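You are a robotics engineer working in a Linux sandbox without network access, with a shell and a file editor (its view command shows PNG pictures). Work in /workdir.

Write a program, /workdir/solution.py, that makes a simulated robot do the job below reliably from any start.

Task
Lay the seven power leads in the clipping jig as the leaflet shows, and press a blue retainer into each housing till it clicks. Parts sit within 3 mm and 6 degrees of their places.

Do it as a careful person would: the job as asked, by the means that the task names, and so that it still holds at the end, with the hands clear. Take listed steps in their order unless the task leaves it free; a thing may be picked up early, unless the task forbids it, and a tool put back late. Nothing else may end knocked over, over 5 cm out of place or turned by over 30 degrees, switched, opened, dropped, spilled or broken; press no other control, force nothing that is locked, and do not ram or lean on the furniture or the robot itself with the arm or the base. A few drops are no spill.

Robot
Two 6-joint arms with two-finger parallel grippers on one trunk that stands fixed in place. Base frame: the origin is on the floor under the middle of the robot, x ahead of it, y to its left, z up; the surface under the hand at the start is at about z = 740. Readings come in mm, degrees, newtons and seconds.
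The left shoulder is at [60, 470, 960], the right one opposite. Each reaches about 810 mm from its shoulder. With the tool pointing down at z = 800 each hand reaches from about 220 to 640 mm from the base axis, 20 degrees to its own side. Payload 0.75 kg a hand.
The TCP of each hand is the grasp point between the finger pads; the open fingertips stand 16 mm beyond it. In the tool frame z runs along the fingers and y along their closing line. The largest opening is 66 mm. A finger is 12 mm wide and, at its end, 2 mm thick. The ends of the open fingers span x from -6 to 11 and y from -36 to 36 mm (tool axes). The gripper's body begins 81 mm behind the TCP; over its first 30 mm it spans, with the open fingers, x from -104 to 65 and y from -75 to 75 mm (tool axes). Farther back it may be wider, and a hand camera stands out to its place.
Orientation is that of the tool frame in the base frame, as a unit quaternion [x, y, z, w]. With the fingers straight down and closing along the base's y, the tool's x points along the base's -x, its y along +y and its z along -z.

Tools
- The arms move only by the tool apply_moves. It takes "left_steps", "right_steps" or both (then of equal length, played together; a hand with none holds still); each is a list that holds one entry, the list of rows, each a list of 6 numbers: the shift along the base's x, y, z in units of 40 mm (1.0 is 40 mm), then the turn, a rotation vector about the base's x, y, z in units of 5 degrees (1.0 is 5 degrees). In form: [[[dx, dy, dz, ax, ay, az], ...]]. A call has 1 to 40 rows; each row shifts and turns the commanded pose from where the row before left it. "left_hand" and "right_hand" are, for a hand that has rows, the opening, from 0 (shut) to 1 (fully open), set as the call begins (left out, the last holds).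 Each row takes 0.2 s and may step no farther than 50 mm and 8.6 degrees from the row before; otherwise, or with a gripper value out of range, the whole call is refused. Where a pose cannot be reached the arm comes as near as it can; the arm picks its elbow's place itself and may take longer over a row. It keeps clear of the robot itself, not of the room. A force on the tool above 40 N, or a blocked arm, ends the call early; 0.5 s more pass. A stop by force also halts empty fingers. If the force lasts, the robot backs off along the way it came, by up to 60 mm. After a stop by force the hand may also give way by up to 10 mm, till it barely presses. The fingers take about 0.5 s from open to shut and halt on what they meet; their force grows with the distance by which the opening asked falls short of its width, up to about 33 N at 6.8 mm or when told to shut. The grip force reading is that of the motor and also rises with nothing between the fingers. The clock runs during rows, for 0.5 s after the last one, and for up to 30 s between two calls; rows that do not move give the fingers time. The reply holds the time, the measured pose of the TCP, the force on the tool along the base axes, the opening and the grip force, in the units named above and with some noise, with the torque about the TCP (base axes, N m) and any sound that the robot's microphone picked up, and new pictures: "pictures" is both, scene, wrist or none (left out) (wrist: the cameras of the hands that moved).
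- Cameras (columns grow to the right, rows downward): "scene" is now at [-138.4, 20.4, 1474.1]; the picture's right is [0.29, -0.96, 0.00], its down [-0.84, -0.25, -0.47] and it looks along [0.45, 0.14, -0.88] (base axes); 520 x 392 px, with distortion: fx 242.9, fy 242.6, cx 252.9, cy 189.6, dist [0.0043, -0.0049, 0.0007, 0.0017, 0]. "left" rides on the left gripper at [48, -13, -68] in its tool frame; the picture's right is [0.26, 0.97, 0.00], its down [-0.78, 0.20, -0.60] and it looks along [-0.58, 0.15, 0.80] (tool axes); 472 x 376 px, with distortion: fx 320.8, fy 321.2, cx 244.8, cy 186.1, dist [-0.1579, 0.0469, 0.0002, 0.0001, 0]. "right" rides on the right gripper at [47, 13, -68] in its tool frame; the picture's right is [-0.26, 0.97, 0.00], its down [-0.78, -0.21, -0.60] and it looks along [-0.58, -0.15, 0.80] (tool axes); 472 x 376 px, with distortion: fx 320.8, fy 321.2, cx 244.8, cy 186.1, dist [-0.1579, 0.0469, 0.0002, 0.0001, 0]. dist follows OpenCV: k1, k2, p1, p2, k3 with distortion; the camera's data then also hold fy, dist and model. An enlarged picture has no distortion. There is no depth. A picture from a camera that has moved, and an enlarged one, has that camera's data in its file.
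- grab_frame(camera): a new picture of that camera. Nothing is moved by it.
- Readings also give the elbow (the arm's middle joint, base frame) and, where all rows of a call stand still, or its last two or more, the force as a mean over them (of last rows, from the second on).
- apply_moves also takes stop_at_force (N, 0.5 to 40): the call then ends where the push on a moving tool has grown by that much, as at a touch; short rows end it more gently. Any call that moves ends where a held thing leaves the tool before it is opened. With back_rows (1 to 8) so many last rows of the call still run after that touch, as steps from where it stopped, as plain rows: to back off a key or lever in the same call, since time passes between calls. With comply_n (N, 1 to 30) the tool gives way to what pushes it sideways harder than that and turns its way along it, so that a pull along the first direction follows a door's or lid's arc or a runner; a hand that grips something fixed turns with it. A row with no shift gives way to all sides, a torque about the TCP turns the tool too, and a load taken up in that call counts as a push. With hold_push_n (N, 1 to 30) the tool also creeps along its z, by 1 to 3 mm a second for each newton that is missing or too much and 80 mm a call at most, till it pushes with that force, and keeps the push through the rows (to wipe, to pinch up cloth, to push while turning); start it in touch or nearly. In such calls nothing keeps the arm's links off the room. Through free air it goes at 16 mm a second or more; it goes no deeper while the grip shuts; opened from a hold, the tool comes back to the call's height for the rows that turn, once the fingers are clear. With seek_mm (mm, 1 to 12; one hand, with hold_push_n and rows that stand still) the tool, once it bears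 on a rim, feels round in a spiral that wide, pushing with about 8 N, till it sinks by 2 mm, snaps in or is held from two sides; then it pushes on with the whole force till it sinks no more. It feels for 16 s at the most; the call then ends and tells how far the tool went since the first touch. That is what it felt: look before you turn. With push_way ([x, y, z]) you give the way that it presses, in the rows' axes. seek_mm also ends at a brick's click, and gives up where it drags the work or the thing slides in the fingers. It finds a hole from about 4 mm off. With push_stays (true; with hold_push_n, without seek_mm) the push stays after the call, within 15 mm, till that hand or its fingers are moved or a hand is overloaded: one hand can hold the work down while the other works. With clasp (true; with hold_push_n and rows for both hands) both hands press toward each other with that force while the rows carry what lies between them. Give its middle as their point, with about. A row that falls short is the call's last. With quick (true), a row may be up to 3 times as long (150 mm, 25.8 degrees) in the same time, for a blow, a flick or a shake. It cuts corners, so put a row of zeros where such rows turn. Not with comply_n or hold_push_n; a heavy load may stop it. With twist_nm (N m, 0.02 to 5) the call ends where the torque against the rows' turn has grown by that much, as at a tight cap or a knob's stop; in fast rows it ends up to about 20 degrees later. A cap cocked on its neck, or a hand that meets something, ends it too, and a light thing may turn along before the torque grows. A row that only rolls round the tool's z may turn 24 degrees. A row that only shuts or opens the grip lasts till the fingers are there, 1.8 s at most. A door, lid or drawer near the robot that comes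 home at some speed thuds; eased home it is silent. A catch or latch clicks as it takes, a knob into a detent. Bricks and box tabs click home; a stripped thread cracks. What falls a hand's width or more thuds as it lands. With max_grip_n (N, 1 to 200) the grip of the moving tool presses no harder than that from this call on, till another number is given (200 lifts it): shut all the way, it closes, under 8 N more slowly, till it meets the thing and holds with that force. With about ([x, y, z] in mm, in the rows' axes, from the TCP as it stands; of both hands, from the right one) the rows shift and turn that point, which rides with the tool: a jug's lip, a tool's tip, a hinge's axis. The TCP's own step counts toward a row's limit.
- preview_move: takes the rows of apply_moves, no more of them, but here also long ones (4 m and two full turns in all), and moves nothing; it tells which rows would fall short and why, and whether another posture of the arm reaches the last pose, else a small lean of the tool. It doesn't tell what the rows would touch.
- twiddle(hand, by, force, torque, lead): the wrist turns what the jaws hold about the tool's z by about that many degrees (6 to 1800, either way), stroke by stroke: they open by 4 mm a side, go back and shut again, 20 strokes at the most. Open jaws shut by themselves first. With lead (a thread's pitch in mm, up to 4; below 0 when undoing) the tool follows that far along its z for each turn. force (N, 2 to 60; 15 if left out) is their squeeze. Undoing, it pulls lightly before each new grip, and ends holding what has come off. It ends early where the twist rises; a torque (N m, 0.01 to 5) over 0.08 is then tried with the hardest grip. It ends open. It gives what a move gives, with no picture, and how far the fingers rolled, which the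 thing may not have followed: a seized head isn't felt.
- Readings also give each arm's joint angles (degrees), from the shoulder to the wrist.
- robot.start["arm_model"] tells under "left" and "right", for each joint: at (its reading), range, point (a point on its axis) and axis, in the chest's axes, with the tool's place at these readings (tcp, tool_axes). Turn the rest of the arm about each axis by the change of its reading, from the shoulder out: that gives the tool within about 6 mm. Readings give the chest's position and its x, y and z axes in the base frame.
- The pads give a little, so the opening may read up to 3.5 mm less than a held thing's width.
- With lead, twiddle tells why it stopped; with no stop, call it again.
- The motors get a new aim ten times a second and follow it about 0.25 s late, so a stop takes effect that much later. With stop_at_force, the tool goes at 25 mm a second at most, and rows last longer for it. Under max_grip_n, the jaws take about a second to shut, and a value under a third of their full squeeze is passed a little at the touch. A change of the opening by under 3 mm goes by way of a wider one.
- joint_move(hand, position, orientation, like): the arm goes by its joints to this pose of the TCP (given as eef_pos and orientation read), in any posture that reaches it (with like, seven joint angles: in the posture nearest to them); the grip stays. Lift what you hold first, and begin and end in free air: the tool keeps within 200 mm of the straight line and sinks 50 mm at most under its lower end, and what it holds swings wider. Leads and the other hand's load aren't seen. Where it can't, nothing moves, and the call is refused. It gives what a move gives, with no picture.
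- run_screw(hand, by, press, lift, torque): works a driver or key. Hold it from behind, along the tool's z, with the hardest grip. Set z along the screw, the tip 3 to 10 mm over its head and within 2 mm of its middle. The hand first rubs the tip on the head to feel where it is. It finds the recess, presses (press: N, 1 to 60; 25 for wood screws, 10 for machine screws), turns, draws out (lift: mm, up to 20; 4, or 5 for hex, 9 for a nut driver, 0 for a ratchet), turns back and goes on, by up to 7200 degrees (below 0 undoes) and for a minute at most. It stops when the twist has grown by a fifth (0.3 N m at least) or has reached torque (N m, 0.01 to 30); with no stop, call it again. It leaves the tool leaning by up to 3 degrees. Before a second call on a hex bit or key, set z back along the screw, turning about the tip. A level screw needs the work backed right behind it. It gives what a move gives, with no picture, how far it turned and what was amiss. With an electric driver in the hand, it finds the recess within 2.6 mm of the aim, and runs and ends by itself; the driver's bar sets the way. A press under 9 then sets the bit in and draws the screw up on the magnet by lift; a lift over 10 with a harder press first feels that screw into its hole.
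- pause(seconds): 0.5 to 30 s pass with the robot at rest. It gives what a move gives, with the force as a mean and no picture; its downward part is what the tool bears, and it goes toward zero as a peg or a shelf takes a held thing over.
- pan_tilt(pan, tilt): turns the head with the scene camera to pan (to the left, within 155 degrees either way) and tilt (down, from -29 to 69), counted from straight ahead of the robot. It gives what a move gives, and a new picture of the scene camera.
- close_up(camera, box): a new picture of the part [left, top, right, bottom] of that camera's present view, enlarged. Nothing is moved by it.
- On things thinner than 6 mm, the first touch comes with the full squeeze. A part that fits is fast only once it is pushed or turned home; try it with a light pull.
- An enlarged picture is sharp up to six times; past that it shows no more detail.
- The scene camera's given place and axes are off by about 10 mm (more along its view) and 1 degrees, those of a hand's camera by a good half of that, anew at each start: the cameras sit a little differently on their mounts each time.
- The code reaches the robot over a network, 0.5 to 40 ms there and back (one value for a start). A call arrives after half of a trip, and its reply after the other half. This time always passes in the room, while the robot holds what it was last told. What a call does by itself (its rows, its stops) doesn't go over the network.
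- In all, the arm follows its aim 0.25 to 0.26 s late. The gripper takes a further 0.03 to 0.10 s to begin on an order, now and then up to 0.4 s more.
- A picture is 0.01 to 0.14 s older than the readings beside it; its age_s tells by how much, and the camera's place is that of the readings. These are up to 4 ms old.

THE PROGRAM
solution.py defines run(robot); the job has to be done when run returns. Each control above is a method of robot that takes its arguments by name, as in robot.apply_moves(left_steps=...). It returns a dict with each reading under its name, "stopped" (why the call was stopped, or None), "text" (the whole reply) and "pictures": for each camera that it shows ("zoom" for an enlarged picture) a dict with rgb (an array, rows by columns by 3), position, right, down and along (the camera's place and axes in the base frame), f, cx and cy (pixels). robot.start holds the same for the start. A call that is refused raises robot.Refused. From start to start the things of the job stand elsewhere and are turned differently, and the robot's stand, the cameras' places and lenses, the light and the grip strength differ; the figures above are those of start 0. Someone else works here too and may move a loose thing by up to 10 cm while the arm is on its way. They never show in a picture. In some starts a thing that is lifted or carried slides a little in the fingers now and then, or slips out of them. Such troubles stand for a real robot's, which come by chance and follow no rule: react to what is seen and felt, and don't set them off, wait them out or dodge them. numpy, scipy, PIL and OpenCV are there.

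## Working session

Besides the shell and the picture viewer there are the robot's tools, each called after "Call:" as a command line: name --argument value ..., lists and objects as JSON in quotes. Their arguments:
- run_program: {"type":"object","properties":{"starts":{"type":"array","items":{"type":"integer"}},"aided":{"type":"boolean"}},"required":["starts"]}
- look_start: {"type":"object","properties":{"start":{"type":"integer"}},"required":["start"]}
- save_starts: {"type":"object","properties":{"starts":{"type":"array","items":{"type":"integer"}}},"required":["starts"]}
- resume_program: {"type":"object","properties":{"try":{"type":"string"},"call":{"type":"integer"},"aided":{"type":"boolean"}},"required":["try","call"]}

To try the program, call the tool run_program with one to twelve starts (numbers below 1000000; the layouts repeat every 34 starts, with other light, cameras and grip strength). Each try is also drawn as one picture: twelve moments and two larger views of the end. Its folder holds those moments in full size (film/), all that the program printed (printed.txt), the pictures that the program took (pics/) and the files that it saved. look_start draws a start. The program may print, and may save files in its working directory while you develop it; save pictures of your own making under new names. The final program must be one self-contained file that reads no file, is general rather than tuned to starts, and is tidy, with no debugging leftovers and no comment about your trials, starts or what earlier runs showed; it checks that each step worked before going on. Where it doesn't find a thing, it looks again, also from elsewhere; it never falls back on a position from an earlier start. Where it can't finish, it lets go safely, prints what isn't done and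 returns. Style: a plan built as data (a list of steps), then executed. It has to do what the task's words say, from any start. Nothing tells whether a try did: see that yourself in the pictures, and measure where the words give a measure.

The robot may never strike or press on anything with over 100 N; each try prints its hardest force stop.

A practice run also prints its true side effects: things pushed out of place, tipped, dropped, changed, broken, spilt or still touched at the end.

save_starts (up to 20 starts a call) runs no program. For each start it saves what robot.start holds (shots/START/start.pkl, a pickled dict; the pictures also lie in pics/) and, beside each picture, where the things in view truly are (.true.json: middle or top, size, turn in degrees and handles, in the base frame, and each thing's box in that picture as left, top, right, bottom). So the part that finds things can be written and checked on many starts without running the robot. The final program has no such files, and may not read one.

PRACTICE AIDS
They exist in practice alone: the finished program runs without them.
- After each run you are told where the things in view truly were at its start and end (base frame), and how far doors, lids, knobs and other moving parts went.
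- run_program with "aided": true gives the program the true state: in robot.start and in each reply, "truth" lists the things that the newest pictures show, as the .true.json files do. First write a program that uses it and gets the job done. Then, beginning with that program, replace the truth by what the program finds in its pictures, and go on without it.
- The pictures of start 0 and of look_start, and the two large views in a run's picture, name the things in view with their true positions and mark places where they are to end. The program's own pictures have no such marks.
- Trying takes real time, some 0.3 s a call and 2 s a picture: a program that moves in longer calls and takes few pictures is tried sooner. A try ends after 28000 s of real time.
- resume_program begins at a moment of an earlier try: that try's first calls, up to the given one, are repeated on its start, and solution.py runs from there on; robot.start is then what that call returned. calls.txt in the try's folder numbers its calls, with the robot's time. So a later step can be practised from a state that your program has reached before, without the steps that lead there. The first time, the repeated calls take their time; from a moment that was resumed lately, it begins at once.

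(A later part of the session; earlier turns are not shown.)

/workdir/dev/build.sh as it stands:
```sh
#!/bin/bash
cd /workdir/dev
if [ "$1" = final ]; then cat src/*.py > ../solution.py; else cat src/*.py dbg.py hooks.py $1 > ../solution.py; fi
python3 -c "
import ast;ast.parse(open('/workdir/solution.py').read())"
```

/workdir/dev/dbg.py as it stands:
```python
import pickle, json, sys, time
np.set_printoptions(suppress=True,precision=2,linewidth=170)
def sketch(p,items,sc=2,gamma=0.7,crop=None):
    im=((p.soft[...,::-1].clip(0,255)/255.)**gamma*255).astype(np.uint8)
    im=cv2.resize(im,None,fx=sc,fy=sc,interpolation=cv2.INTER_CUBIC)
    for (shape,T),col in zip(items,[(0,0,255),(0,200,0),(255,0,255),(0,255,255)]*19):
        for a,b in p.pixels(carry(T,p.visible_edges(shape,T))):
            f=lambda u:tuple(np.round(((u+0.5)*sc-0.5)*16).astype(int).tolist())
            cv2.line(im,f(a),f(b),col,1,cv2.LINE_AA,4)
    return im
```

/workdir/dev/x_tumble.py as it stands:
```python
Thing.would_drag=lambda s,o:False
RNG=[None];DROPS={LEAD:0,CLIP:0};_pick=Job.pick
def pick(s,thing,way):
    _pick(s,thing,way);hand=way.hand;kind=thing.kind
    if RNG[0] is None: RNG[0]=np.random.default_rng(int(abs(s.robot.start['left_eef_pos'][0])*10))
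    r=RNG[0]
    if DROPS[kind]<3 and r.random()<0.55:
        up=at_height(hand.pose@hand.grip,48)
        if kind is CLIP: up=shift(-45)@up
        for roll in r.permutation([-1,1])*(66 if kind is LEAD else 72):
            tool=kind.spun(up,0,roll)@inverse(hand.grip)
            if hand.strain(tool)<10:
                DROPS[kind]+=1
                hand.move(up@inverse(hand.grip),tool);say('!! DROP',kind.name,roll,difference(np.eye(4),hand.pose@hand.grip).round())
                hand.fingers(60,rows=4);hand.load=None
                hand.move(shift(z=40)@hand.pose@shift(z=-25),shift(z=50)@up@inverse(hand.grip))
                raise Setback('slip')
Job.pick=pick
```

```bash
cd /workdir/dev; ./build.sh final; for s in 22 26 21; do echo "== $s"; grep -E '^[a-z_]+: |!! (DROP|topple|stopped)|EXPECTED' ../runs/033_start$s/printed.txt | grep -v ': slip' | cut -c1-130 | uniq -c | head -34; done
```

```text
== 22
      1   45.9 !! topple lead -180 [  8. 297.  -9.   1.  -1. -30.] call 49
      1 lay: the lead had to be turned over
      1   73.1 !! topple lead -180 [ -2. 281.  -2.   4.   8. -37.] call 65
      1 lay: the lead had to be turned over
      1  101.1 !! topple lead -180 [ -5. 277.  -6.   4.   5. -37.] call 81
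      1 lay: the lead had to be turned over
      1  129.7 !! topple lead -180 [-16. 264.  -3.   5.   6. -45.] call 97
      1 lay: the lead had to be turned over
      1  173.3 !! DROP lead -66 [ 22. 195.  54. -65.  13. -21.]
      1  199.3 !! DROP lead -66 [-109.  160.   54.  -64.   18.  -28.]
      1  213.3 !! topple lead -90 [ 44. 226.  -6.  -1.  -2. -20.] call 155
      1 lay: the lead had to be turned over
      1  239.5 !! topple lead -90 [ 38. 211.  -5.  -0.  -3. -26.] call 171
      1 lay: the lead had to be turned over
      1  272.8 !! topple lead -90 [-93. 183.  -6.  -0.  -1. -24.] call 187
      1 lay: the lead had to be turned over
      1  307.0 !! topple lead -90 [-100.  170.   -6.    1.   -1.  -32.] call 203
      1 lay: the lead had to be turned over
      1  351.2 !! DROP lead -66 [-135. -215.   54.  -64.  -17.   26.]
      1  602.0 !! topple lead -90 [ 32. 198.  -4.  -0.  -2. -32.] call 424
      1 lay: the lead had to be turned over
      1  633.6 !! topple lead -90 [ 23. 186.  -4.  -0.  -2. -38.] call 440
      1 lay: the lead had to be turned over
      1  664.0 !! topple lead -90 [ 15. 174.  -3.  -1.  -2. -43.] call 456
      1 lay: the lead had to be turned over
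      1  699.4 !! topple lead -90 [  4. 164.  -3.  -1.  -2. -44.] call 472
      1 lay: the lead had to be turned over
      1 lay: no lead could be brought to the jig
      1  848.7 !! topple lead -90 [-111.  167.   -6.   -0.    0.  -18.] call 526
      1 lay: the lead had to be turned over
      1 lay: something is in the left hand's way
      1 1224.0 !! topple lead -90 [-114.  165.   -5.   -0.    1.   -8.] call 864
      1 lay: the lead had to be turned over
      1 1295.5 !! topple lead -180 [-120.  156.   -3.    4.    0.   -2.] call 890
== 26
      1   91.2 !! DROP lead -66 [-92. 214.  54. -66.  -9.  12.]
      1  120.2 !! DROP lead -66 [-27. 152.  53. -65.   7. -12.]
      1  148.1 !! DROP lead -66 [-14. 149.  54. -66.  -4.   3.]
      1  378.6 !! topple lead -180 [-104.  250.   -8.    2.   -5.   25.] call 301
      1 lay: the lead had to be turned over
      1  407.2 !! topple lead -180 [-98. 234.  -8.   1.  -5.  20.] call 317
      1 lay: the lead had to be turned over
      1  435.0 !! topple lead -180 [-93. 218.  -8.   1.  -5.  15.] call 333
      1 lay: the lead had to be turned over
      1  463.0 !! topple lead -180 [-89. 202.  -8.   1.  -5.  10.] call 349
      1 lay: the lead had to be turned over
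      1  490.4 !! topple lead -180 [-87. 185.  -8.   0.  -5.   4.] call 365
      1 lay: the lead had to be turned over
      1  517.3 !! topple lead -180 [-86. 167.  -8.   0.  -5.  -1.] call 381
      1 lay: the lead had to be turned over
      1  543.1 !! topple lead -180 [-87. 160.  -8.   0.  -5.   1.] call 397
      1 lay: the lead had to be turned over
      1  569.3 !! topple lead -180 [-89. 161.  -8.   0.  -5.   3.] call 413
      1 lay: the lead had to be turned over
      1 clip: the left hand was stopped: left hand out of reach, approached as far as the arm can
      1  882.0 !! topple lead -180 [-88. 164.  -7.   0.  -6.   1.] call 717
      1 lay: the lead had to be turned over
      1  913.5 !! topple lead -180 [-88. 163.  -8.   0.  -5.   1.] call 733
      1 lay: the lead had to be turned over
      1  945.8 !! topple lead 180 [-88. 161.  -5.   0.  -6.   4.] call 749
      1 lay: the lead had to be turned over
      1  977.5 !! topple lead -180 [-93. 180.  -8.   1.  -6.  11.] call 765
      1 lay: the lead had to be turned over
      1 1033.3 !! topple lead -180 [-91. 162.  -7.   0.  -6.   6.] call 812
      1 lay: the lead had to be turned over
      1 1066.9 !! topple lead -180 [-92. 164.  -8.   0.  -5.   1.] call 828
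      1 lay: the lead had to be turned over
      1 1094.8 !! topple lead 180 [-93. 160.  -5.  -0.  -5.   1.] call 844
      1 lay: the lead had to be turned over
== 21
      1 lay: the lead is not where it was seen
      2 lay: the right hand was stopped: right hand out of reach, approached as far as the arm can
      1  255.2 !! DROP lead -66 [ -11. -256.   54.  -67.    0.   -8.]
      1  268.7 !! topple lead 90 [   8. -214.   -7.    0.   -4.   -0.] call 229
      1 lay: the lead had to be turned over
      1  295.2 !! topple lead 90 [   9. -199.   -6.    1.   -4.    7.] call 245
      1 lay: the lead had to be turned over
      1  321.9 !! topple lead 90 [   5. -184.   -6.    1.   -4.   14.] call 261
      1 lay: the lead had to be turned over
      1  348.1 !! topple lead 90 [   2. -178.   -6.    1.   -4.   10.] call 277
      1 lay: the lead had to be turned over
      1  374.1 !! topple lead -90 [-178. -154.   -6.    1.   -2.   10.] call 293
      1 lay: the lead had to be turned over
      1  406.1 !! topple lead -90 [-175. -169.   -7.    1.   -2.    4.] call 309
      1 lay: the lead had to be turned over
      1  432.0 !! topple lead 90 [   0. -174.   -7.    1.   -4.   10.] call 325
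      1 lay: the lead had to be turned over
      1  456.8 !! topple lead 90 [  -1. -174.   -9.    1.   -4.   10.] call 341
      1 lay: the lead had to be turned over
      1  481.3 !! topple lead 180 [  29. -147.   -8.    1.   -8.   11.] call 357
      1 lay: the lead had to be turned over
      1  507.6 !! topple lead 90 [-176. -192.   -9.   -0.   -2.   -3.] call 373
      1 lay: the lead had to be turned over
      1  533.4 !! topple lead -90 [-176. -173.   -9.   -0.   -2.    3.] call 389
      1 lay: the lead had to be turned over
      1  559.3 !! topple lead -90 [-175. -190.   -9.    1.   -2.   -3.] call 405
      1 lay: the lead had to be turned over
      1  585.5 !! topple lead 90 [  -1. -172.   -6.    1.   -5.   31.] call 421
      1 lay: the lead had to be turned over
      1  612.5 !! topple lead -90 [-177. -207.   -7.    1.   -2.  -11.] call 437
      1 lay: the lead had to be turned over
      1  640.5 !! topple lead -90 [-179. -221.   -6.    1.   -2.  -18.] call 453
      1 lay: the lead had to be turned over
      1  671.4 !! topple lead -90 [-184. -233.   -7.    1.   -2.  -24.] call 469
```

```bash
cd /workdir/runs; for s in 21 7; do echo "== $s"; grep -E '!! stopped' 033_start$s/printed.txt | cut -c1-120 | head -12; n=$(grep -n '!! stopped.*force' 033_start$s/printed.txt | head -1 | cut -d: -f1); head -$n 033_start$s/printed.txt | grep -v 'fit#\|sight' | tail -7 | cut -c1-210; done; echo; sed -n '1,/topple/p' 033_start22/printed.txt | grep -A80 'approach' | grep 'fit#' | awk '{printf "%s ", $7}'; echo; grep -B12 -m1 'out of reach' 033_start21/printed.txt | grep -v 'fit#\|sight' | cut -c1-200
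```

```text
== 21
1734.2   !! stopped stopped in row 10 (right hand): the force on the tool passed its limit at 40 N (the readings are fro
1791.6   !! stopped stopped in row 10 (right hand): the force on the tool passed its limit at 40 N (the readings are fro
1815.5   !! stopped stopped in row 10 (right hand): the force on the tool passed its limit at 40 N (the readings are fro
1839.9   !! stopped stopped in row 10 (right hand): the force on the tool passed its limit at 41 N (the readings are fro
1870.0   !! stopped stopped in row 8 (right hand): the force on the tool passed its limit at 40 N (the readings are from
2010.0   !! stopped stopped in row 10 (right hand): the force on the tool passed its limit at 40 N (the readings are fro
2061.2   !! stopped stopped in row 10 (right hand): the force on the tool passed its limit at 40 N (the readings are fro
2086.2   !! stopped stopped in row 10 (right hand): the force on the tool passed its limit at 40 N (the readings are fro
1719.8   mv r tip [ -29.2 -168.4   37.7] err [-0.7  1.8  0.4] b [0. 0. 0.] F [-3. -3.  4.] w 52.9
1719.8    measured [  -6.87 -172.34   -8.06   -1.33   -4.66   -3.34]
1719.8    spotted [  -6.87 -172.34   -8.06   -1.33   -4.66   -3.34] True
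1719.8 !! topple lead 90 [  -7. -172.   -8.   -1.   -5.   -3.] call 1178
1730.5   mv r tip [   2.  -166.    27.6] err [0.6 0.9 0.3] b [-0.4  1.   0.2] F [-5. -5.  3.] w 39.8
1731.9   mv r tip [   2.6 -166.5   16.8] err [1.2 0.4 3.4] b [-0.   1.5  0.3] F [-1. -2.  3.] w 39.8
1734.2   !! stopped stopped in row 10 (right hand): the force on the tool passed its limit at 40 N (the readings are from after the stop); the commanded pose is now the measured one
== 7
 251.2   !! stopped stopped in row 20 (right hand): the force on the tool passed its limit at 40 N (the readings are fro
 252.2   !! stopped stopped in row 3 (right hand): the force on the tool passed its limit at 40 N (the readings are from
 253.9   !! stopped stopped in row 5 (right hand): the force on the tool passed its limit at 40 N (the readings are from
 238.4    measured [ -34.74 -108.75    7.96   39.12   -0.63   -1.08]
 238.4    spotted [ -34.74 -108.75    7.96   39.12   -0.63   -1.08] True
 241.2   mv r tip [ -34.6 -124.8   27.7] err [-0.1  0.1 -0.2] b [0.6 0.5 0.7] F [-5. -3.  4.] w 32.2
 241.2    measured [ -34.48 -108.52    7.81   39.32   -0.69   -0.96]
 243.1   mv r tip [ -28.3 -116.4   18.1] err [-0.6 -0.1  0.4] b [0.5 0.6 0.6] F [-5. -3.  4.] w 32.2
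 246.6   mv r tip [ -29.4 -116.3   37.9] err [-1.4  0.  -0.5] b [0.2 0.5 0.8] F [ 6.  3. -8.] w 21.2 held [ -35.6 -108.4   27.7   39.6   -0.3   -1.2]
 251.2   !! stopped stopped in row 20 (right hand): the force on the tool passed its limit at 40 N (the readings are from after the stop); the commanded pose is now the measured one

0.75/130 0.76/130 0.76/130 0.76/130 0.75/130 0.75/130 0.57/106 0.57/106 0.40/132 0.44/132 0.44/127 0.52/127 0.37/132 0.40/129 0.77/130 0.77/130 0.44/135 0.47/133 0.42/138 0.41/138 0.27/112 0.35/127 0.41/130 0.41/127 0.44/133 0.38/133 0.42/110 0.40/110 0.50/124 0.46/126 0.52/113 0.55/113 0.84/92 0.85/92 0.87/92 0.45/130 
 186.6    measured [  25.02 -194.61   -8.73    0.2    -0.14    1.  ]
 186.6    spotted [  25.02 -194.61   -8.73    0.2    -0.14    1.  ] True
 189.6   mv r tip [  21.6 -193.3   15.6] err [-0.7  1.4  0.3] b [ 0.1  0.2 -0.3] F [-5. -3.  4.] w 32.2
 189.6    measured [  24.5  -194.33   -8.25    0.31    0.14    0.82]
 191.7   mv r tip [  32.7 -195.4    6.5] err [ 0.3 -1.1  0.8] b [-0.3  1.  -0.1] F [-4. -4.  4.] w 32.2
 192.4   mv r tip [  33.1 -195.4    5.4] err [ 0.7 -1.1  0.3] b [-0.1  0.3  0.4] F [-5. -4.  5.] w 32.2
 195.9   mv r tip [  32.2 -195.4   41.5] err [-0.9 -0.5 -0.2] b [ 0.3 -0.3  0.5] F [ 6.  5. -7.] w 21.0 held [  23.5 -194.4   27.8    0.3    0.2    0.9]
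 200.1   !! right hand out of reach, approached as far as the arm can row 17 (row 17: joint 6 at its end (1 is at the shoulder); short by 10.0 mm and 1.0 degrees)
```

```bash
cd /workdir/dev; ls; wc -l src/*; cat build.sh; cat ed.py; diff -r src_v7 src
```

```text
build.sh
calfing.py
calshape.py
calshape2.py
dbg.py
e1.py
e2.py
ed.py
ev.sh
final_v1.py
hooks.py
kin.py
lagfit.py
lagplot.py
layouts.py
lib0.py
mont.py
plot.py
rec.py
replay.py
shapes.py
src
src_v1
src_v2
src_v3
src_v4
src_v5
src_v6
src_v7
stiff.py
t_blue.py
t_burnt.py
t_cal.py
t_cal2.py
t_fing.py
t_first.py
t_moved.py
t_pic.py
t_plan.py
t_reach.py
t_scene.py
t_score.py
t_seat.py
t_sides.py
t_slide.py
t_spot.py
t_survey.py
t_top.py
t_white.py
t_wrist.py
top.py
vis.py
x_drop.py
x_lean.py
x_short.py
x_slip.py
x_tumble.py
  188 src/1_geometry.py
  159 src/2_pictures.py
  206 src/3_finding.py
  383 src/4_arm.py
  106 src/5_ways.py
  531 src/6_job.py
 1573 total
#!/bin/bash
cd /workdir/dev
if [ "$1" = final ]; then cat src/*.py > ../solution.py; else cat src/*.py dbg.py hooks.py $1 > ../solution.py; fi
python3 -c "
import ast;ast.parse(open('/workdir/solution.py').read())"
def sub(path, old, new, count=1):
    path='/workdir/dev/'+path
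    s=open(path).read(); assert old in s,(path,old); open(path,'w').write(s.replace(old,new,count))
g,p,f,a,w,j=('src/1_geometry.py','src/2_pictures.py','src/3_finding.py','src/4_arm.py','src/5_ways.py','src/6_job.py')
diff -r src_v7/1_geometry.py src/1_geometry.py
90,91c90,91
<         corners = np.vstack(self.parts)
<         self.middle = (corners.min(0) + corners.max(0)) / 2
---
>         self.corners = np.vstack(self.parts)
>         self.middle = (self.corners.min(0) + self.corners.max(0)) / 2
diff -r src_v7/2_pictures.py src/2_pictures.py
44a45,49
>     def tints(self, points):
>         """How much bluer than red the picture is at rows of points; the median of each row."""
>         red, _, blue = self.colours(self.pixels(points)).transpose(2, 0, 1)
>         return np.median((blue - red) / (blue + red + 30), 1)
> 
diff -r src_v7/3_finding.py src/3_finding.py
35c35,36
<         return np.minimum((blue - red) / (blue + red + 30) - 0.15, 2 * (blue - green) / (blue + green + 30) - 0.13) / 0.05
---
>         over_red, over_green = (blue - red) / (blue + red + 30), (blue - green) / (blue + green + 30)
>         return np.minimum(over_red - 0.15, 2 * over_green - 0.13) / 0.05
39c40
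<         whole, top = ([self.cells(carry(pose, np.maximum(part, (-np.inf, -np.inf, floor)))) for part in kind.shape.parts]
---
>         whole, top = ([self.cells(carry(pose, part.clip((-np.inf, -np.inf, floor)))) for part in kind.shape.parts]
79c80,83
<         return score - (0.5 * (1 - overhead.wire_match(pose)) if kind.wired else 0), pose
---
>         if kind.wired:
>             tumbled = max(overhead.wire_match(kind.laid(pose, 0, roll)) for roll in kind.tumbles)
>             score -= 0.5 * (1 - max(overhead.wire_match(pose), 0.7 * tumbled))
>         return score, pose
92c96
<         if score > 0.55 and not is_jig and all(kind.apart(pose, other) > 17 for _, other in kept):
---
>         if score > 0.5 and not is_jig and all(kind.apart(pose, other) > 17 for _, other in kept):
105a110
>     tumbles: tuple          # the rolls at which it may come to lie
131a137,142
>     def laid(self, pose, yaw, roll):
>         """Spun, and raised till its lowest corner is as high as before."""
>         spun = self.spun(pose, yaw, roll)
>         before, after = (carry(at, self.shape.corners)[:, 2].min() for at in (pose, spun))
>         return shift(z=before - after) @ spun
> 
136,137c147,148
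< LEAD = Kind("lead", HOUSING, Overhead.white, thinnest=5, shaded=15, clear=0.8, wired=True, width=22,
<             grip_x=11.3, grip_z=10, pitches=(25, 30, 20, 35, 40, 45, 50, 10),
---
> LEAD = Kind("lead", HOUSING, Overhead.white, thinnest=5, shaded=15, clear=0.8, wired=True, tumbles=(90, -90, 180),
>             width=22, grip_x=11.3, grip_z=10, pitches=(25, 30, 20, 35, 40, 45, 50, 10),
140,141c151,152
< CLIP = Kind("retainer", RETAINER, Overhead.blue, thinnest=1, shaded=0, clear=0.65, wired=False, width=20,
<             grip_x=-3.3, grip_z=1.2, pitches=(25, 20, 30, 35, 40, 45, 50, 10, 3, -4, 55),
---
> CLIP = Kind("retainer", RETAINER, Overhead.blue, thinnest=1, shaded=0, clear=0.65, wired=False, tumbles=(90,),
>             width=20, grip_x=-3.3, grip_z=1.2, pitches=(25, 20, 30, 35, 40, 45, 50, 10, 3, -4, 55),
diff -r src_v7/4_arm.py src/4_arm.py
290c290
<         excess = [max(0, (path - JOINT_RANGES[1])[:, 3:].max(), (JOINT_RANGES[0] - path)[:, 3:].max()) for path in paths]
---
>         excess = [np.abs(path - path.clip(*JOINT_RANGES))[:, 3:].max() for path in paths]
324,325c324,325
<             size = self.lens.size / zoom
<             corner = (self.lens.pixels(carry(inverse(self.pose @ self.eye), at)) - size / 2).clip(0, self.lens.size - size)
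---
>             middle, size = self.lens.pixels(carry(inverse(self.pose @ self.eye), at)), self.lens.size / zoom
>             corner = (middle - size / 2).clip(0, self.lens.size - size)
diff -r src_v7/5_ways.py src/5_ways.py
12a13,20
>     roll: int = 0                   # by how much it has tumbled; its pose is the one that it would have upright
> 
>     def would_drag(self, other):
>         """Whether its wires cross another lead, nearer to that one's housing than to its own."""
>         spine = block(range(-120, 31, 5), (0,), (0,))
>         gaps = np.linalg.norm(carry(self.pose, spine)[:, None] - carry(other.pose, spine), axis=2)
>         own, others = np.unravel_index(gaps.argmin(), gaps.shape)
>         return self.kind.wired and gaps.min() < 15 and own < others
diff -r src_v7/6_job.py src/6_job.py
16,17c16,17
<     (190, 40, 0, 10, ROUGHLY, (15, 9, 5, 2)), (100, 110, -15, 20, FIXED, (15, 9, 5, 2)),
<     (90, 30, 20, 35, FIXED, (9, 5, 2)), (80, 80, 0, 30, FIXED, (5, 2)))
---
>     (190, 40, 0, 10, ROUGHLY, (15, 9, 5, 2)), (125, 35, 5, 20, FIXED, (15, 9, 5, 2)),
>     (90, 30, 20, 35, FIXED, (9, 5, 2)), (100, 110, -15, 20, FIXED, (9, 5, 2)), (80, 80, 0, 30, FIXED, (5, 2)))
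42,45c42,49
<     points = carry(seat, block(HEEL[0] - gaps, (-7, 0, 7), (0,))).reshape(-1, 3, 3)
<     red, _, blue = picture.colours(picture.pixels(points)).transpose(2, 0, 1)
<     tint = np.median((blue - red) / (blue + red + 30), 1)
<     return gaps[2 + (tint[4:] - tint[:-4]).argmax()]
---
>     tints = picture.tints(carry(seat, block(HEEL[0] - gaps, (-7, 0, 7), (0,))).reshape(-1, 3, 3))
>     return gaps[2 + (tints[4:] - tints[:-4]).argmax()]
> 
> 
> def shows_bar(picture, nest):
>     """Whether the blue stop bar is in view through a nest: by their edges alone, its rails may pass for a housing."""
>     points = carry(inverse(picture.pose), block((0,), nest * NEST_PITCH + np.array([-5, 0, 5]), (7,)))
>     return picture.tints(points[None])[0] > 0.13
53c57
<         self.asides = {side: cycle((0, 45, -45)) for side in SIDES}     # shifts of the views for calibration
---
>         self.asides = {side: cycle((0, -45, 25)) for side in SIDES}     # shifts of the views for calibration
108c112,113
<             known = [pose for shape, pose in self.furniture() if shape is kind.shape] + [t.pose for t in self.stock(kind)]
---
>             known = [pose for shape, pose in self.furniture() if shape is kind.shape]
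>             known += [thing.pose for thing in self.stock(kind)]
129c134
<             hand.swing_to(viewpoint(hand, (-100, sign * 280 + aside, 0), 190, 0, 0))
---
>             hand.swing_to(viewpoint(hand, (-100, sign * (280 + aside), 0), 190, 0, 0))
134c139
<             hand.swing_to(viewpoint(hand, (-30, sign * y + aside, 0), height, yaw * sign, pitch))
---
>             hand.swing_to(viewpoint(hand, (-30, sign * (y + aside), 0), height, yaw * sign, pitch))
147,148c152,153
<         for yaw, roll in SEARCH_TURNS:
<             for pose in (shift(z=abs(roll) / 6) @ kind.spun(guess, yaw, roll) for guess in guesses):
---
>         for yaw, roll in SEARCH_TURNS + list(product((0, 25, -25, 180), kind.tumbles)):
>             for pose in (kind.laid(guess, yaw, roll) for guess in guesses):
167c172,174
<         thing.pose = picture.pose @ found.pose
---
>         pose = picture.pose @ found.pose
>         thing.roll = 90 * round(np.degrees(np.arctan2(pose[2, 1], pose[2, 2])) / 90)
>         thing.pose = kind.laid(pose, 0, -thing.roll)
183a191
>         costs[0] = [cost + 200 * any(map(thing.would_drag, things)) for cost, thing in zip(costs[0], things)]
224a233,235
>                 if thing.roll:
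>                     self.topple(thing, way)
>                     raise Setback(f"the {kind.name} had to be turned over")
250a262,274
>     @staticmethod
>     def topple(thing, way):
>         """Pushes a tumbled thing over by its upper edge, with the inside of one finger."""
>         hand, kind, side = way.hand, thing.kind, -np.sign(thing.roll)
>         _, edge, top = (carry(kind.laid(np.eye(4), 0, thing.roll), kind.shape.corners) * (1, side, 1)).max(0)
> 
>         def tool(push, z):
>             return levelled(thing.pose) @ shift(0, side * (edge - 20 - push), top + z - kind.grip_z) @ way.grasp
> 
>         hand.glide(tool(-4, 10), pace=10, **hand.opened(40))
>         hand.glide(tool(-4, -4), pace=4)
>         hand.move(tool(20, -4), tool(20, 25), pace=3)
> 
257c281
<             floor = carry(thing.pose, np.vstack(kind.shape.parts))[:, 2].min()
---
>             floor = carry(thing.pose, kind.shape.corners)[:, 2].min()
445c469,470
<         if housing.holds(0.68) and (np.abs(housing.change[:3]) < 2).all() and np.linalg.norm(housing.change[3:]) < 5.5:
---
>         in_place = (np.abs(housing.change[:3]) < 2).all() and np.linalg.norm(housing.change[3:]) < 5.5
>         if housing.holds(0.68) and in_place and not shows_bar(picture, nest):
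501c526
<     if execute(job, PREPARATION):
---
>     if execute(job, PREPARATION, attempts=7):
```

```bash
cd /workdir/dev; cat src/1_geometry.py src/2_pictures.py
```

```text
"""Lays seven power leads in the clipping jig and presses a retainer into each housing.

Lengths are in millimetres, angles in degrees, poses are 4 x 4 matrices. Places are kept in
the jig's frame: its origin lies on the plate, at the foot of the stop bar, in the middle
nest; x points away from the robot and z up.
"""
from contextlib import suppress
from dataclasses import dataclass
from itertools import cycle, product

import cv2
import numpy as np
from scipy.optimize import linear_sum_assignment
from scipy.spatial import ConvexHull
from scipy.spatial.transform import Rotation


class Setback(Exception):
    """A step went wrong in a way that a fresh attempt may cure."""


# ---------------------------------------------------------------- rigid motions

def frame(rotation=np.eye(3), place=(0, 0, 0)):
    pose = np.eye(4)
    pose[:3, :3], pose[:3, 3] = rotation, place
    return pose


def shift(x=0, y=0, z=0):
    return frame(place=(x, y, z))


def turn(axis, angle):
    i, j = {"x": (1, 2), "y": (2, 0), "z": (0, 1)}[axis]
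    cos, sin = np.cos(np.radians(angle)), np.sin(np.radians(angle))
    pose = np.eye(4)
    pose[i, i], pose[i, j], pose[j, i], pose[j, j] = cos, -sin, sin, cos
    return pose


def inverse(pose):
    return frame(pose[:3, :3].T, -pose[:3, :3].T @ pose[:3, 3])


def carry(pose, points):
    return np.asarray(points, float) @ pose[:3, :3].T + pose[:3, 3]


def motion(change):
    """The pose for a shift and a rotation vector."""
    return frame(Rotation.from_rotvec(change[3:], degrees=True).as_matrix(), change[:3])


def difference(start, end):
    """The shift and the rotation vector that lead from start to end, in the axes of start."""
    pose = inverse(start) @ end
    return np.r_[pose[:3, 3], Rotation.from_matrix(pose[:3, :3]).as_rotvec(degrees=True)]


def heading(pose):
    return np.degrees(np.arctan2(pose[1, 0], pose[0, 0]))


def distance(first, second):
    return np.linalg.norm(first[:3, 3] - second[:3, 3])


def slopes(function, at):
    """The Jacobian of a vector function."""
    middle = function(at)
    return np.stack([(function(at + step) - middle) / 0.01 for step in np.eye(len(at)) * 0.01], 1)


def spread(*deviations):
    """The covariance of independent errors."""
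    return np.diag(np.square(np.array(deviations, float)))


# ---------------------------------------------------------------- shapes

class Shape:
    """A union of convex parts, with its sharp edges cut into short pieces."""

    def __init__(self, parts, piece=3.0):
        self.parts = [np.asarray(part, float) for part in parts]
        faces = [np.unique(ConvexHull(part).equations.round(6) + 0.0, axis=0) for part in self.parts]
        most = max(map(len, faces))
        self.faces = np.array([np.resize(planes, (most, 4)) for planes in faces])
        self.corners = np.vstack(self.parts)
        self.middle = (self.corners.min(0) + self.corners.max(0)) / 2
        edges = []
        for part, planes in zip(self.parts, faces):
            on = np.abs(part @ planes[:, :3].T + planes[:, 3]) < 1e-3
            for i, j in zip(*np.triu_indices(len(part), 1)):
                length = np.linalg.norm(part[i] - part[j])
                if (on[i] & on[j]).sum() >= 2 and length > 1.4:
                    count = max(1, round(length / (piece if length < 100 else 3 * piece)))
                    edges += pieces(part[i], part[j], count, 0.4 / length, 1 - 0.4 / length)
        self.edges = self.sharp(np.array(edges))

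    def sharp(self, edges):
        """Drops the edges that are doubled, buried or lie within a flat face."""
        middles, along = edges.mean(1), edges[:, 1] - edges[:, 0]
        first = np.cross(along, (0.31, 0.52, 0.79))
        first, second = (v / np.linalg.norm(v, axis=1)[:, None] for v in (first, np.cross(along, first)))
        filled = sum(self.contains(middles + 0.03 * (np.cos(a) * first + np.sin(a) * second))
                     for a in np.arange(72) * np.pi / 36)
        single = np.isin(np.arange(len(edges)), np.unique(middles.round(2), axis=0, return_index=True)[1])
        return edges[single & (np.abs(filled - 36) > 2) & (filled < 70)]

    def contains(self, points, margin=0.0):
        return (self.faces[..., :3] @ points.T + self.faces[..., 3:] < margin).all(1).any(0)

    def hides(self, points, eye, margin=-0.02):
        outside = self.faces[..., :3] @ points.T + self.faces[..., 3:] - margin
        rate = self.faces[..., :3] @ (eye - points).T
        crossing = -outside / np.where(rate == 0, 1e-9, rate)
        enters = np.where(rate < 0, crossing, 0).max(1).clip(0)
        leaves = np.where(rate >= 0, crossing, 1).min(1).clip(None, 1)
        return (leaves > enters).any(0)


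def pieces(start, end, count, first, last):
    points = start + np.linspace(first, last, count + 1)[:, None] * (end - start)
    return list(zip(points[:-1], points[1:]))


def block(x, y, z):
    return np.array(list(product(x, y, z)), float)


def jig_shape():
    parts = [block((0, 7.3), (-136.9, 136.9), (0, 14.5)), block(PLATE_X, PLATE_Y, (TABLE, 0))]
    rail = ((11.35, 0), (16, 0), (16, 7.33), (13.15, 7.33), (11.35, 4.83))
    hook = ((-37, 0), (-41, 0), (-41, 4.3), (-38.6, 4.3), (-37, 2.22))
    for nest, side in product(NESTS, (-1, 1)):
        middle = nest * NEST_PITCH
        parts.append([(x, middle + side * y, z) for x in (-37, 0) for y, z in rail])
        parts.append([(x, middle + side * y, z) for y in (8.6, 16) for x, z in hook])
    return Shape(parts)


def housing_shape():
    """The origin is the middle of the rear face's lower edge; x points to the nose."""
    return Shape([block((0, 13.2), (-11, 11), (0, 5.7)), block((0, 13.2), (-11, 11), (14.9, 16.75)),
                  block((0, 13.2), (-11, -8.5), (5.7, 14.9)), block((0, 13.2), (8.5, 11), (5.7, 14.9)),
                  block((13.2, 35.7), (-10, 10), (0, 16.75)), block((6.8, 11.55), (-4.75, 4.75), (16.75, 20.2)),
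                  block((11.55, 32), (-3.2, 3.2), (16.75, 18.8))])


def retainer_shape():
    """The origin lies under the middle of the body's front face; x points along the prongs."""
    prongs = [np.vstack([block((0, 10.9), (a, b), (-0.1, 8.1)), block((PRONGS[0],), (a + 1.1, b - 1.1), (1.8, 6.2))])
              for a, b in ((-8, -4.5), (-1.5, 1.5), (4.5, 8))]
    return Shape([block((HEEL[0], 0), (-10, 10), (0.05, 7.95))] + prongs, piece=2.5)


def finger_shape(side):
    """One finger in the tool's axes, with its pad at y = 0; its edges are those of its outline."""
    corners = np.array([(4.84, 0, 16), (-4.84, 0, 16), (4.84, 1.46, 16), (-4.84, 1.46, 16), (-30.6, 7, -56),
                        (-30.6, 33, -56), (19.4, 33, -56), (30.6, 7, -56)]) * (1, side, 1) - (0, 0.26 * side, 0)
    shape = Shape([corners], piece=30)
    shape.edges = np.array(pieces(corners[0], corners[1], 4, 0.1, 0.9) + pieces(corners[1], corners[4], 9, 0.025, 0.5)
                           + pieces(corners[2], corners[6], 7, 0.025, 0.375))
    return shape


NESTS, NEST_PITCH = range(-3, 4), 40
PLATE_X, PLATE_Y = (-169.7, 8), (-140.3, 140.3)
TABLE, REST = -8.0, 2.0             # heights of the table and of the retainers' rest
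TABLE_IN_BASE = 740
PRONGS, HEEL = np.array([12.6, 0, 4]), np.array([-8.5, 0, 4])       # the middles of a retainer's two ends
JIG, HOUSING, RETAINER = jig_shape(), housing_shape(), retainer_shape()
FINGERS = {side: finger_shape(side) for side in (-1, 1)}
TIP, TIP_HALF_WIDTH = 16, 4.84      # the fingertips' place along the tool's z, and their extent along its x
FULL_OPENING = 66
SEATED = shift(z=6.3)               # a retainer that is home, in its housing's frame


def nest_pose(nest):
    return shift(-36.2, nest * NEST_PITCH)


def ground(x, y):
    on_plate = PLATE_X[0] < x < PLATE_X[1] and PLATE_Y[0] < y < PLATE_Y[1]
    return 0.0 if on_plate else TABLE


# ---------------------------------------------------------------- fitting shapes to pictures

class Picture:
    """A camera's picture. `pose` is the camera's pose in the jig's frame, once that is known."""

    def __init__(self, data):
        self.soft = cv2.GaussianBlur(data["rgb"].astype(np.float32), (0, 0), 0.7)
        self.size = np.array(self.soft.shape[1::-1])
        self.focal = np.array([data["f"], data.get("fy", data["f"])])
        self.centre = np.array([data["cx"], data["cy"]])
        self.distortion = data.get("dist", (0, 0, 0, 0, 0))
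        axes = Rotation.from_matrix(np.array([data["right"], data["down"], data["along"]]).T)
        self.pose = frame(axes.as_matrix(), data["position"])
        self.screens = []           # (shape, pose in the camera's frame) of what stands in the line of sight
        self.grain = 1              # the factor for all tolerances in pixels

    def pixels(self, points):
        depth = np.maximum(points[..., 2], 1e-3)
        x, y = points[..., 0] / depth, points[..., 1] / depth
        k1, k2, p1, p2, k3 = self.distortion
        r2 = np.minimum(x * x + y * y, 3)
        gain = 1 + r2 * (k1 + r2 * (k2 + r2 * k3))
        bent = [x * gain + 2 * p1 * x * y + p2 * (r2 + 2 * x * x), y * gain + p1 * (r2 + 2 * y * y) + 2 * p2 * x * y]
        return np.stack(bent, -1) * self.focal + self.centre

    def holds(self, pixels, margin=3):
        return ((pixels > margin) & (pixels < self.size - 1 - margin)).all(-1)

    def shows(self, points, screens):
        """Which points, given in the camera's frame, are in the picture and behind none of the screens."""
        seen = self.holds(self.pixels(points)) & (points[:, 2] > 10)
        for shape, pose in screens:
            back = inverse(pose)
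            seen[seen] = ~shape.hides(carry(back, points[seen]), back[:3, 3], 0.6)
        return seen

    def colours(self, pixels):
        return cv2.remap(self.soft, pixels.astype(np.float32), None, cv2.INTER_LINEAR, borderMode=cv2.BORDER_REPLICATE)

    def is_blue(self, points):
        red, green, blue = self.colours(self.pixels(points[None]))[0].T
        return ((blue > 1.18 * green) & (blue > 1.35 * red)).all()

    def tints(self, points):
        """How much bluer than red the picture is at rows of points; the median of each row."""
        red, _, blue = self.colours(self.pixels(points)).transpose(2, 0, 1)
        return np.median((blue - red) / (blue + red + 30), 1)

    def visible_edges(self, shape, pose):
        screens = [(other, at) for other, at in self.screens if other is not shape or distance(at, pose) > 12]
        ends = self.pixels(carry(pose, shape.edges))
        edges = shape.edges[np.linalg.norm(ends[:, 1] - ends[:, 0], axis=1) > 1.5]
        for end in (0, 1):
            edges = edges[self.shows(carry(pose, edges[:, end]), screens)]
            edges = edges[~shape.hides(edges[:, end], inverse(pose)[:3, 3])]
        return edges

    def match(self, ends, reach):
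        """For edges given in pixels: their normals, the way to the best contrast in reach, and its weight."""
        along = ends[:, 1] - ends[:, 0]
        normals = along[:, ::-1] * (-1, 1) / np.linalg.norm(along, axis=1)[:, None]
        offsets = np.arange(-reach - 1, reach + 1.01, 0.5)
        points = (ends[:, 0, None, None] + np.linspace(0.05, 0.95, 7)[:, None, None] * along[:, None, None]
                  + offsets[:, None] * normals[:, None, None])
        colours = self.colours(points.reshape(-1, len(offsets), 2)).reshape(len(ends), 7, -1, 3).mean(1)
        contrast = np.linalg.norm(colours[:, 2:] - colours[:, :-2], axis=2) / (colours.mean((1, 2))[:, None] + 30)
        before, here, after, offsets = contrast[:, :-2], contrast[:, 1:-1], contrast[:, 2:], offsets[2:-2]
        weights = np.where((here >= before) & (here > after) & (here > 0.012), here / (here + 0.05), 0)
        best = np.arange(len(ends)), (weights * np.exp(-(offsets / reach) ** 2)).argmax(1)
        bend = np.minimum(before[best] - 2 * here[best] + after[best], -1e-9)
        ways = offsets[best[1]] + 0.25 * (before[best] - after[best]) / bend
        return normals, np.where(weights[best] > 0, ways, 0), weights[best]

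    def direction_maps(self, blur):
        """For twelve directions, how much edge of that direction lies near each pixel."""
        image = cv2.GaussianBlur(self.soft, (0, 0), 0.6 + blur / 8)
        gx, gy = cv2.Sobel(image, cv2.CV_32F, 1, 0) / 8, cv2.Sobel(image, cv2.CV_32F, 0, 1) / 8
        xx, xy, yy = (gx * gx).sum(2), (gx * gy).sum(2), (gy * gy).sum(2)
        contrast = np.sqrt(xx + yy) / (cv2.GaussianBlur(image.mean(2), (0, 0), 6) + 30)
        strength, direction = contrast / (contrast + 0.03), 0.5 * np.arctan2(2 * xy, xx - yy)
        maps = [strength * np.square(np.square(np.square(np.cos(direction - k * np.pi / 12)))) for k in range(12)]
        return np.array([cv2.GaussianBlur(cv2.dilate(m, disc(blur)), (0, 0), blur / 2) for m in maps])


def disc(diameter):
    return cv2.getStructuringElement(cv2.MORPH_ELLIPSE, (diameter | 1, diameter | 1))


def search(picture, shape, prior, doubt, blurs):
    """The pose near the prior, in the camera's frame, at which the shape's edges best meet the picture's."""
    edges = picture.visible_edges(shape, prior)
    if len(edges) < 6:
        return prior
    edges = edges[np.linspace(0, len(edges) - 1, min(len(edges), 160)).astype(int)]
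    along = np.diff(picture.pixels(carry(prior, edges)), axis=1)[:, 0]
    directions = np.rint(np.arctan2(along[:, 0], -along[:, 1]) * 12 / np.pi).astype(int) % 12
    random, count = np.random.default_rng(0), 2500
    scale = np.linalg.cholesky(doubt).T
    swarm = np.vstack([np.zeros(6), random.normal(size=(2 * count, 6))])
    for blur in blurs:
        maps = picture.direction_maps(round(blur * picture.grain))
        blank = maps.mean()
        for _ in range(3):
            changes = swarm @ scale
            rotations = prior[:3, :3] @ Rotation.from_rotvec(changes[:, 3:], degrees=True).as_matrix()
            points = edges.mean(1) @ rotations.transpose(0, 2, 1) + carry(prior, changes[:, :3])[:, None]
            pixels = np.rint(picture.pixels(points.astype(np.float32))).astype(int)
            inside = picture.holds(pixels, 0)
            pixels *= inside[..., None]
            scores = np.where(inside, maps[directions, pixels[..., 1], pixels[..., 0]], blank).mean(1)
            elite = swarm[np.argsort(0.002 * np.square(swarm).sum(1) - scores)[:count // 50]]
            a, b, c = elite[random.integers(len(elite), size=(3, count))]
            swarm = np.vstack([elite, a + random.uniform(0, 0.8, (count, 1)) * (b - c)
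                               + random.normal(size=(count, 6)) * 0.01 * blur])
    return prior @ motion(swarm[0] @ scale)


@dataclass
class Fit:
    pose: np.ndarray        # in the camera's frame
    change: np.ndarray      # from the prior to that pose
    doubt: np.ndarray       # its covariance
    support: float = 0.0    # the share of the visible edges that the picture bears out
    edges: int = 0
    surprise: float = 0.0   # the square of the change, in standard deviations

    def holds(self, least):
        return self.support >= least and self.edges >= 15

    @property
    def merit(self):
        """The support, less what chance may add to it where the edges are few or the pose is far-fetched."""
        return self.support - self.edges ** -0.5 - 0.01 * self.surprise if self.holds(0) else 0.0


def fit(picture, shape, prior, doubt, blurs=(), reaches=(5, 3, 2, 2), start=None):
    """Fits a shape to the picture's edges; prior and doubt tell where it is expected in the camera's frame."""
    around = (prior, doubt) if start is None else (start, doubt / 4)
    pose = search(picture, shape, *around, blurs) if blurs else prior
    certainty = np.linalg.inv(doubt)
    for reach in np.rint(np.array(reaches) * picture.grain):
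        edges = picture.visible_edges(shape, pose)
        if len(edges) < 6:
            return Fit(prior, np.zeros(6), doubt)
        normals, ways, weights = picture.match(picture.pixels(carry(pose, edges)), reach)
        jacobian = slopes(lambda c: (picture.pixels(carry(pose @ motion(c), edges.mean(1))) * normals).sum(1),
                          np.zeros(6))
        pull, step = certainty @ difference(prior, pose), np.zeros(6)
        for share in (0.8, 0.55, 0.4, 0.3, 0.28, 0.28):
            trust = weights / (1 + np.square((ways - jacobian @ step) / max(0.6, share * reach))) ** 2
            covariance = np.linalg.inv(jacobian.T @ (jacobian * trust[:, None]) + certainty)
            step = covariance @ (jacobian.T @ (trust * ways) - pull)
        pose = pose @ motion(step)
    borne_out = (weights > 0) & (np.abs(ways - jacobian @ step) < 1.2 * picture.grain)
    in_glare = picture.colours(picture.pixels(carry(pose, edges))).min((1, 2)) > 240
    support = np.average(borne_out, weights=np.where(in_glare & ~borne_out, 0.25, 1))
    change = difference(prior, pose)
    return Fit(pose, change, covariance, support, len(edges), change @ certainty @ change)
```

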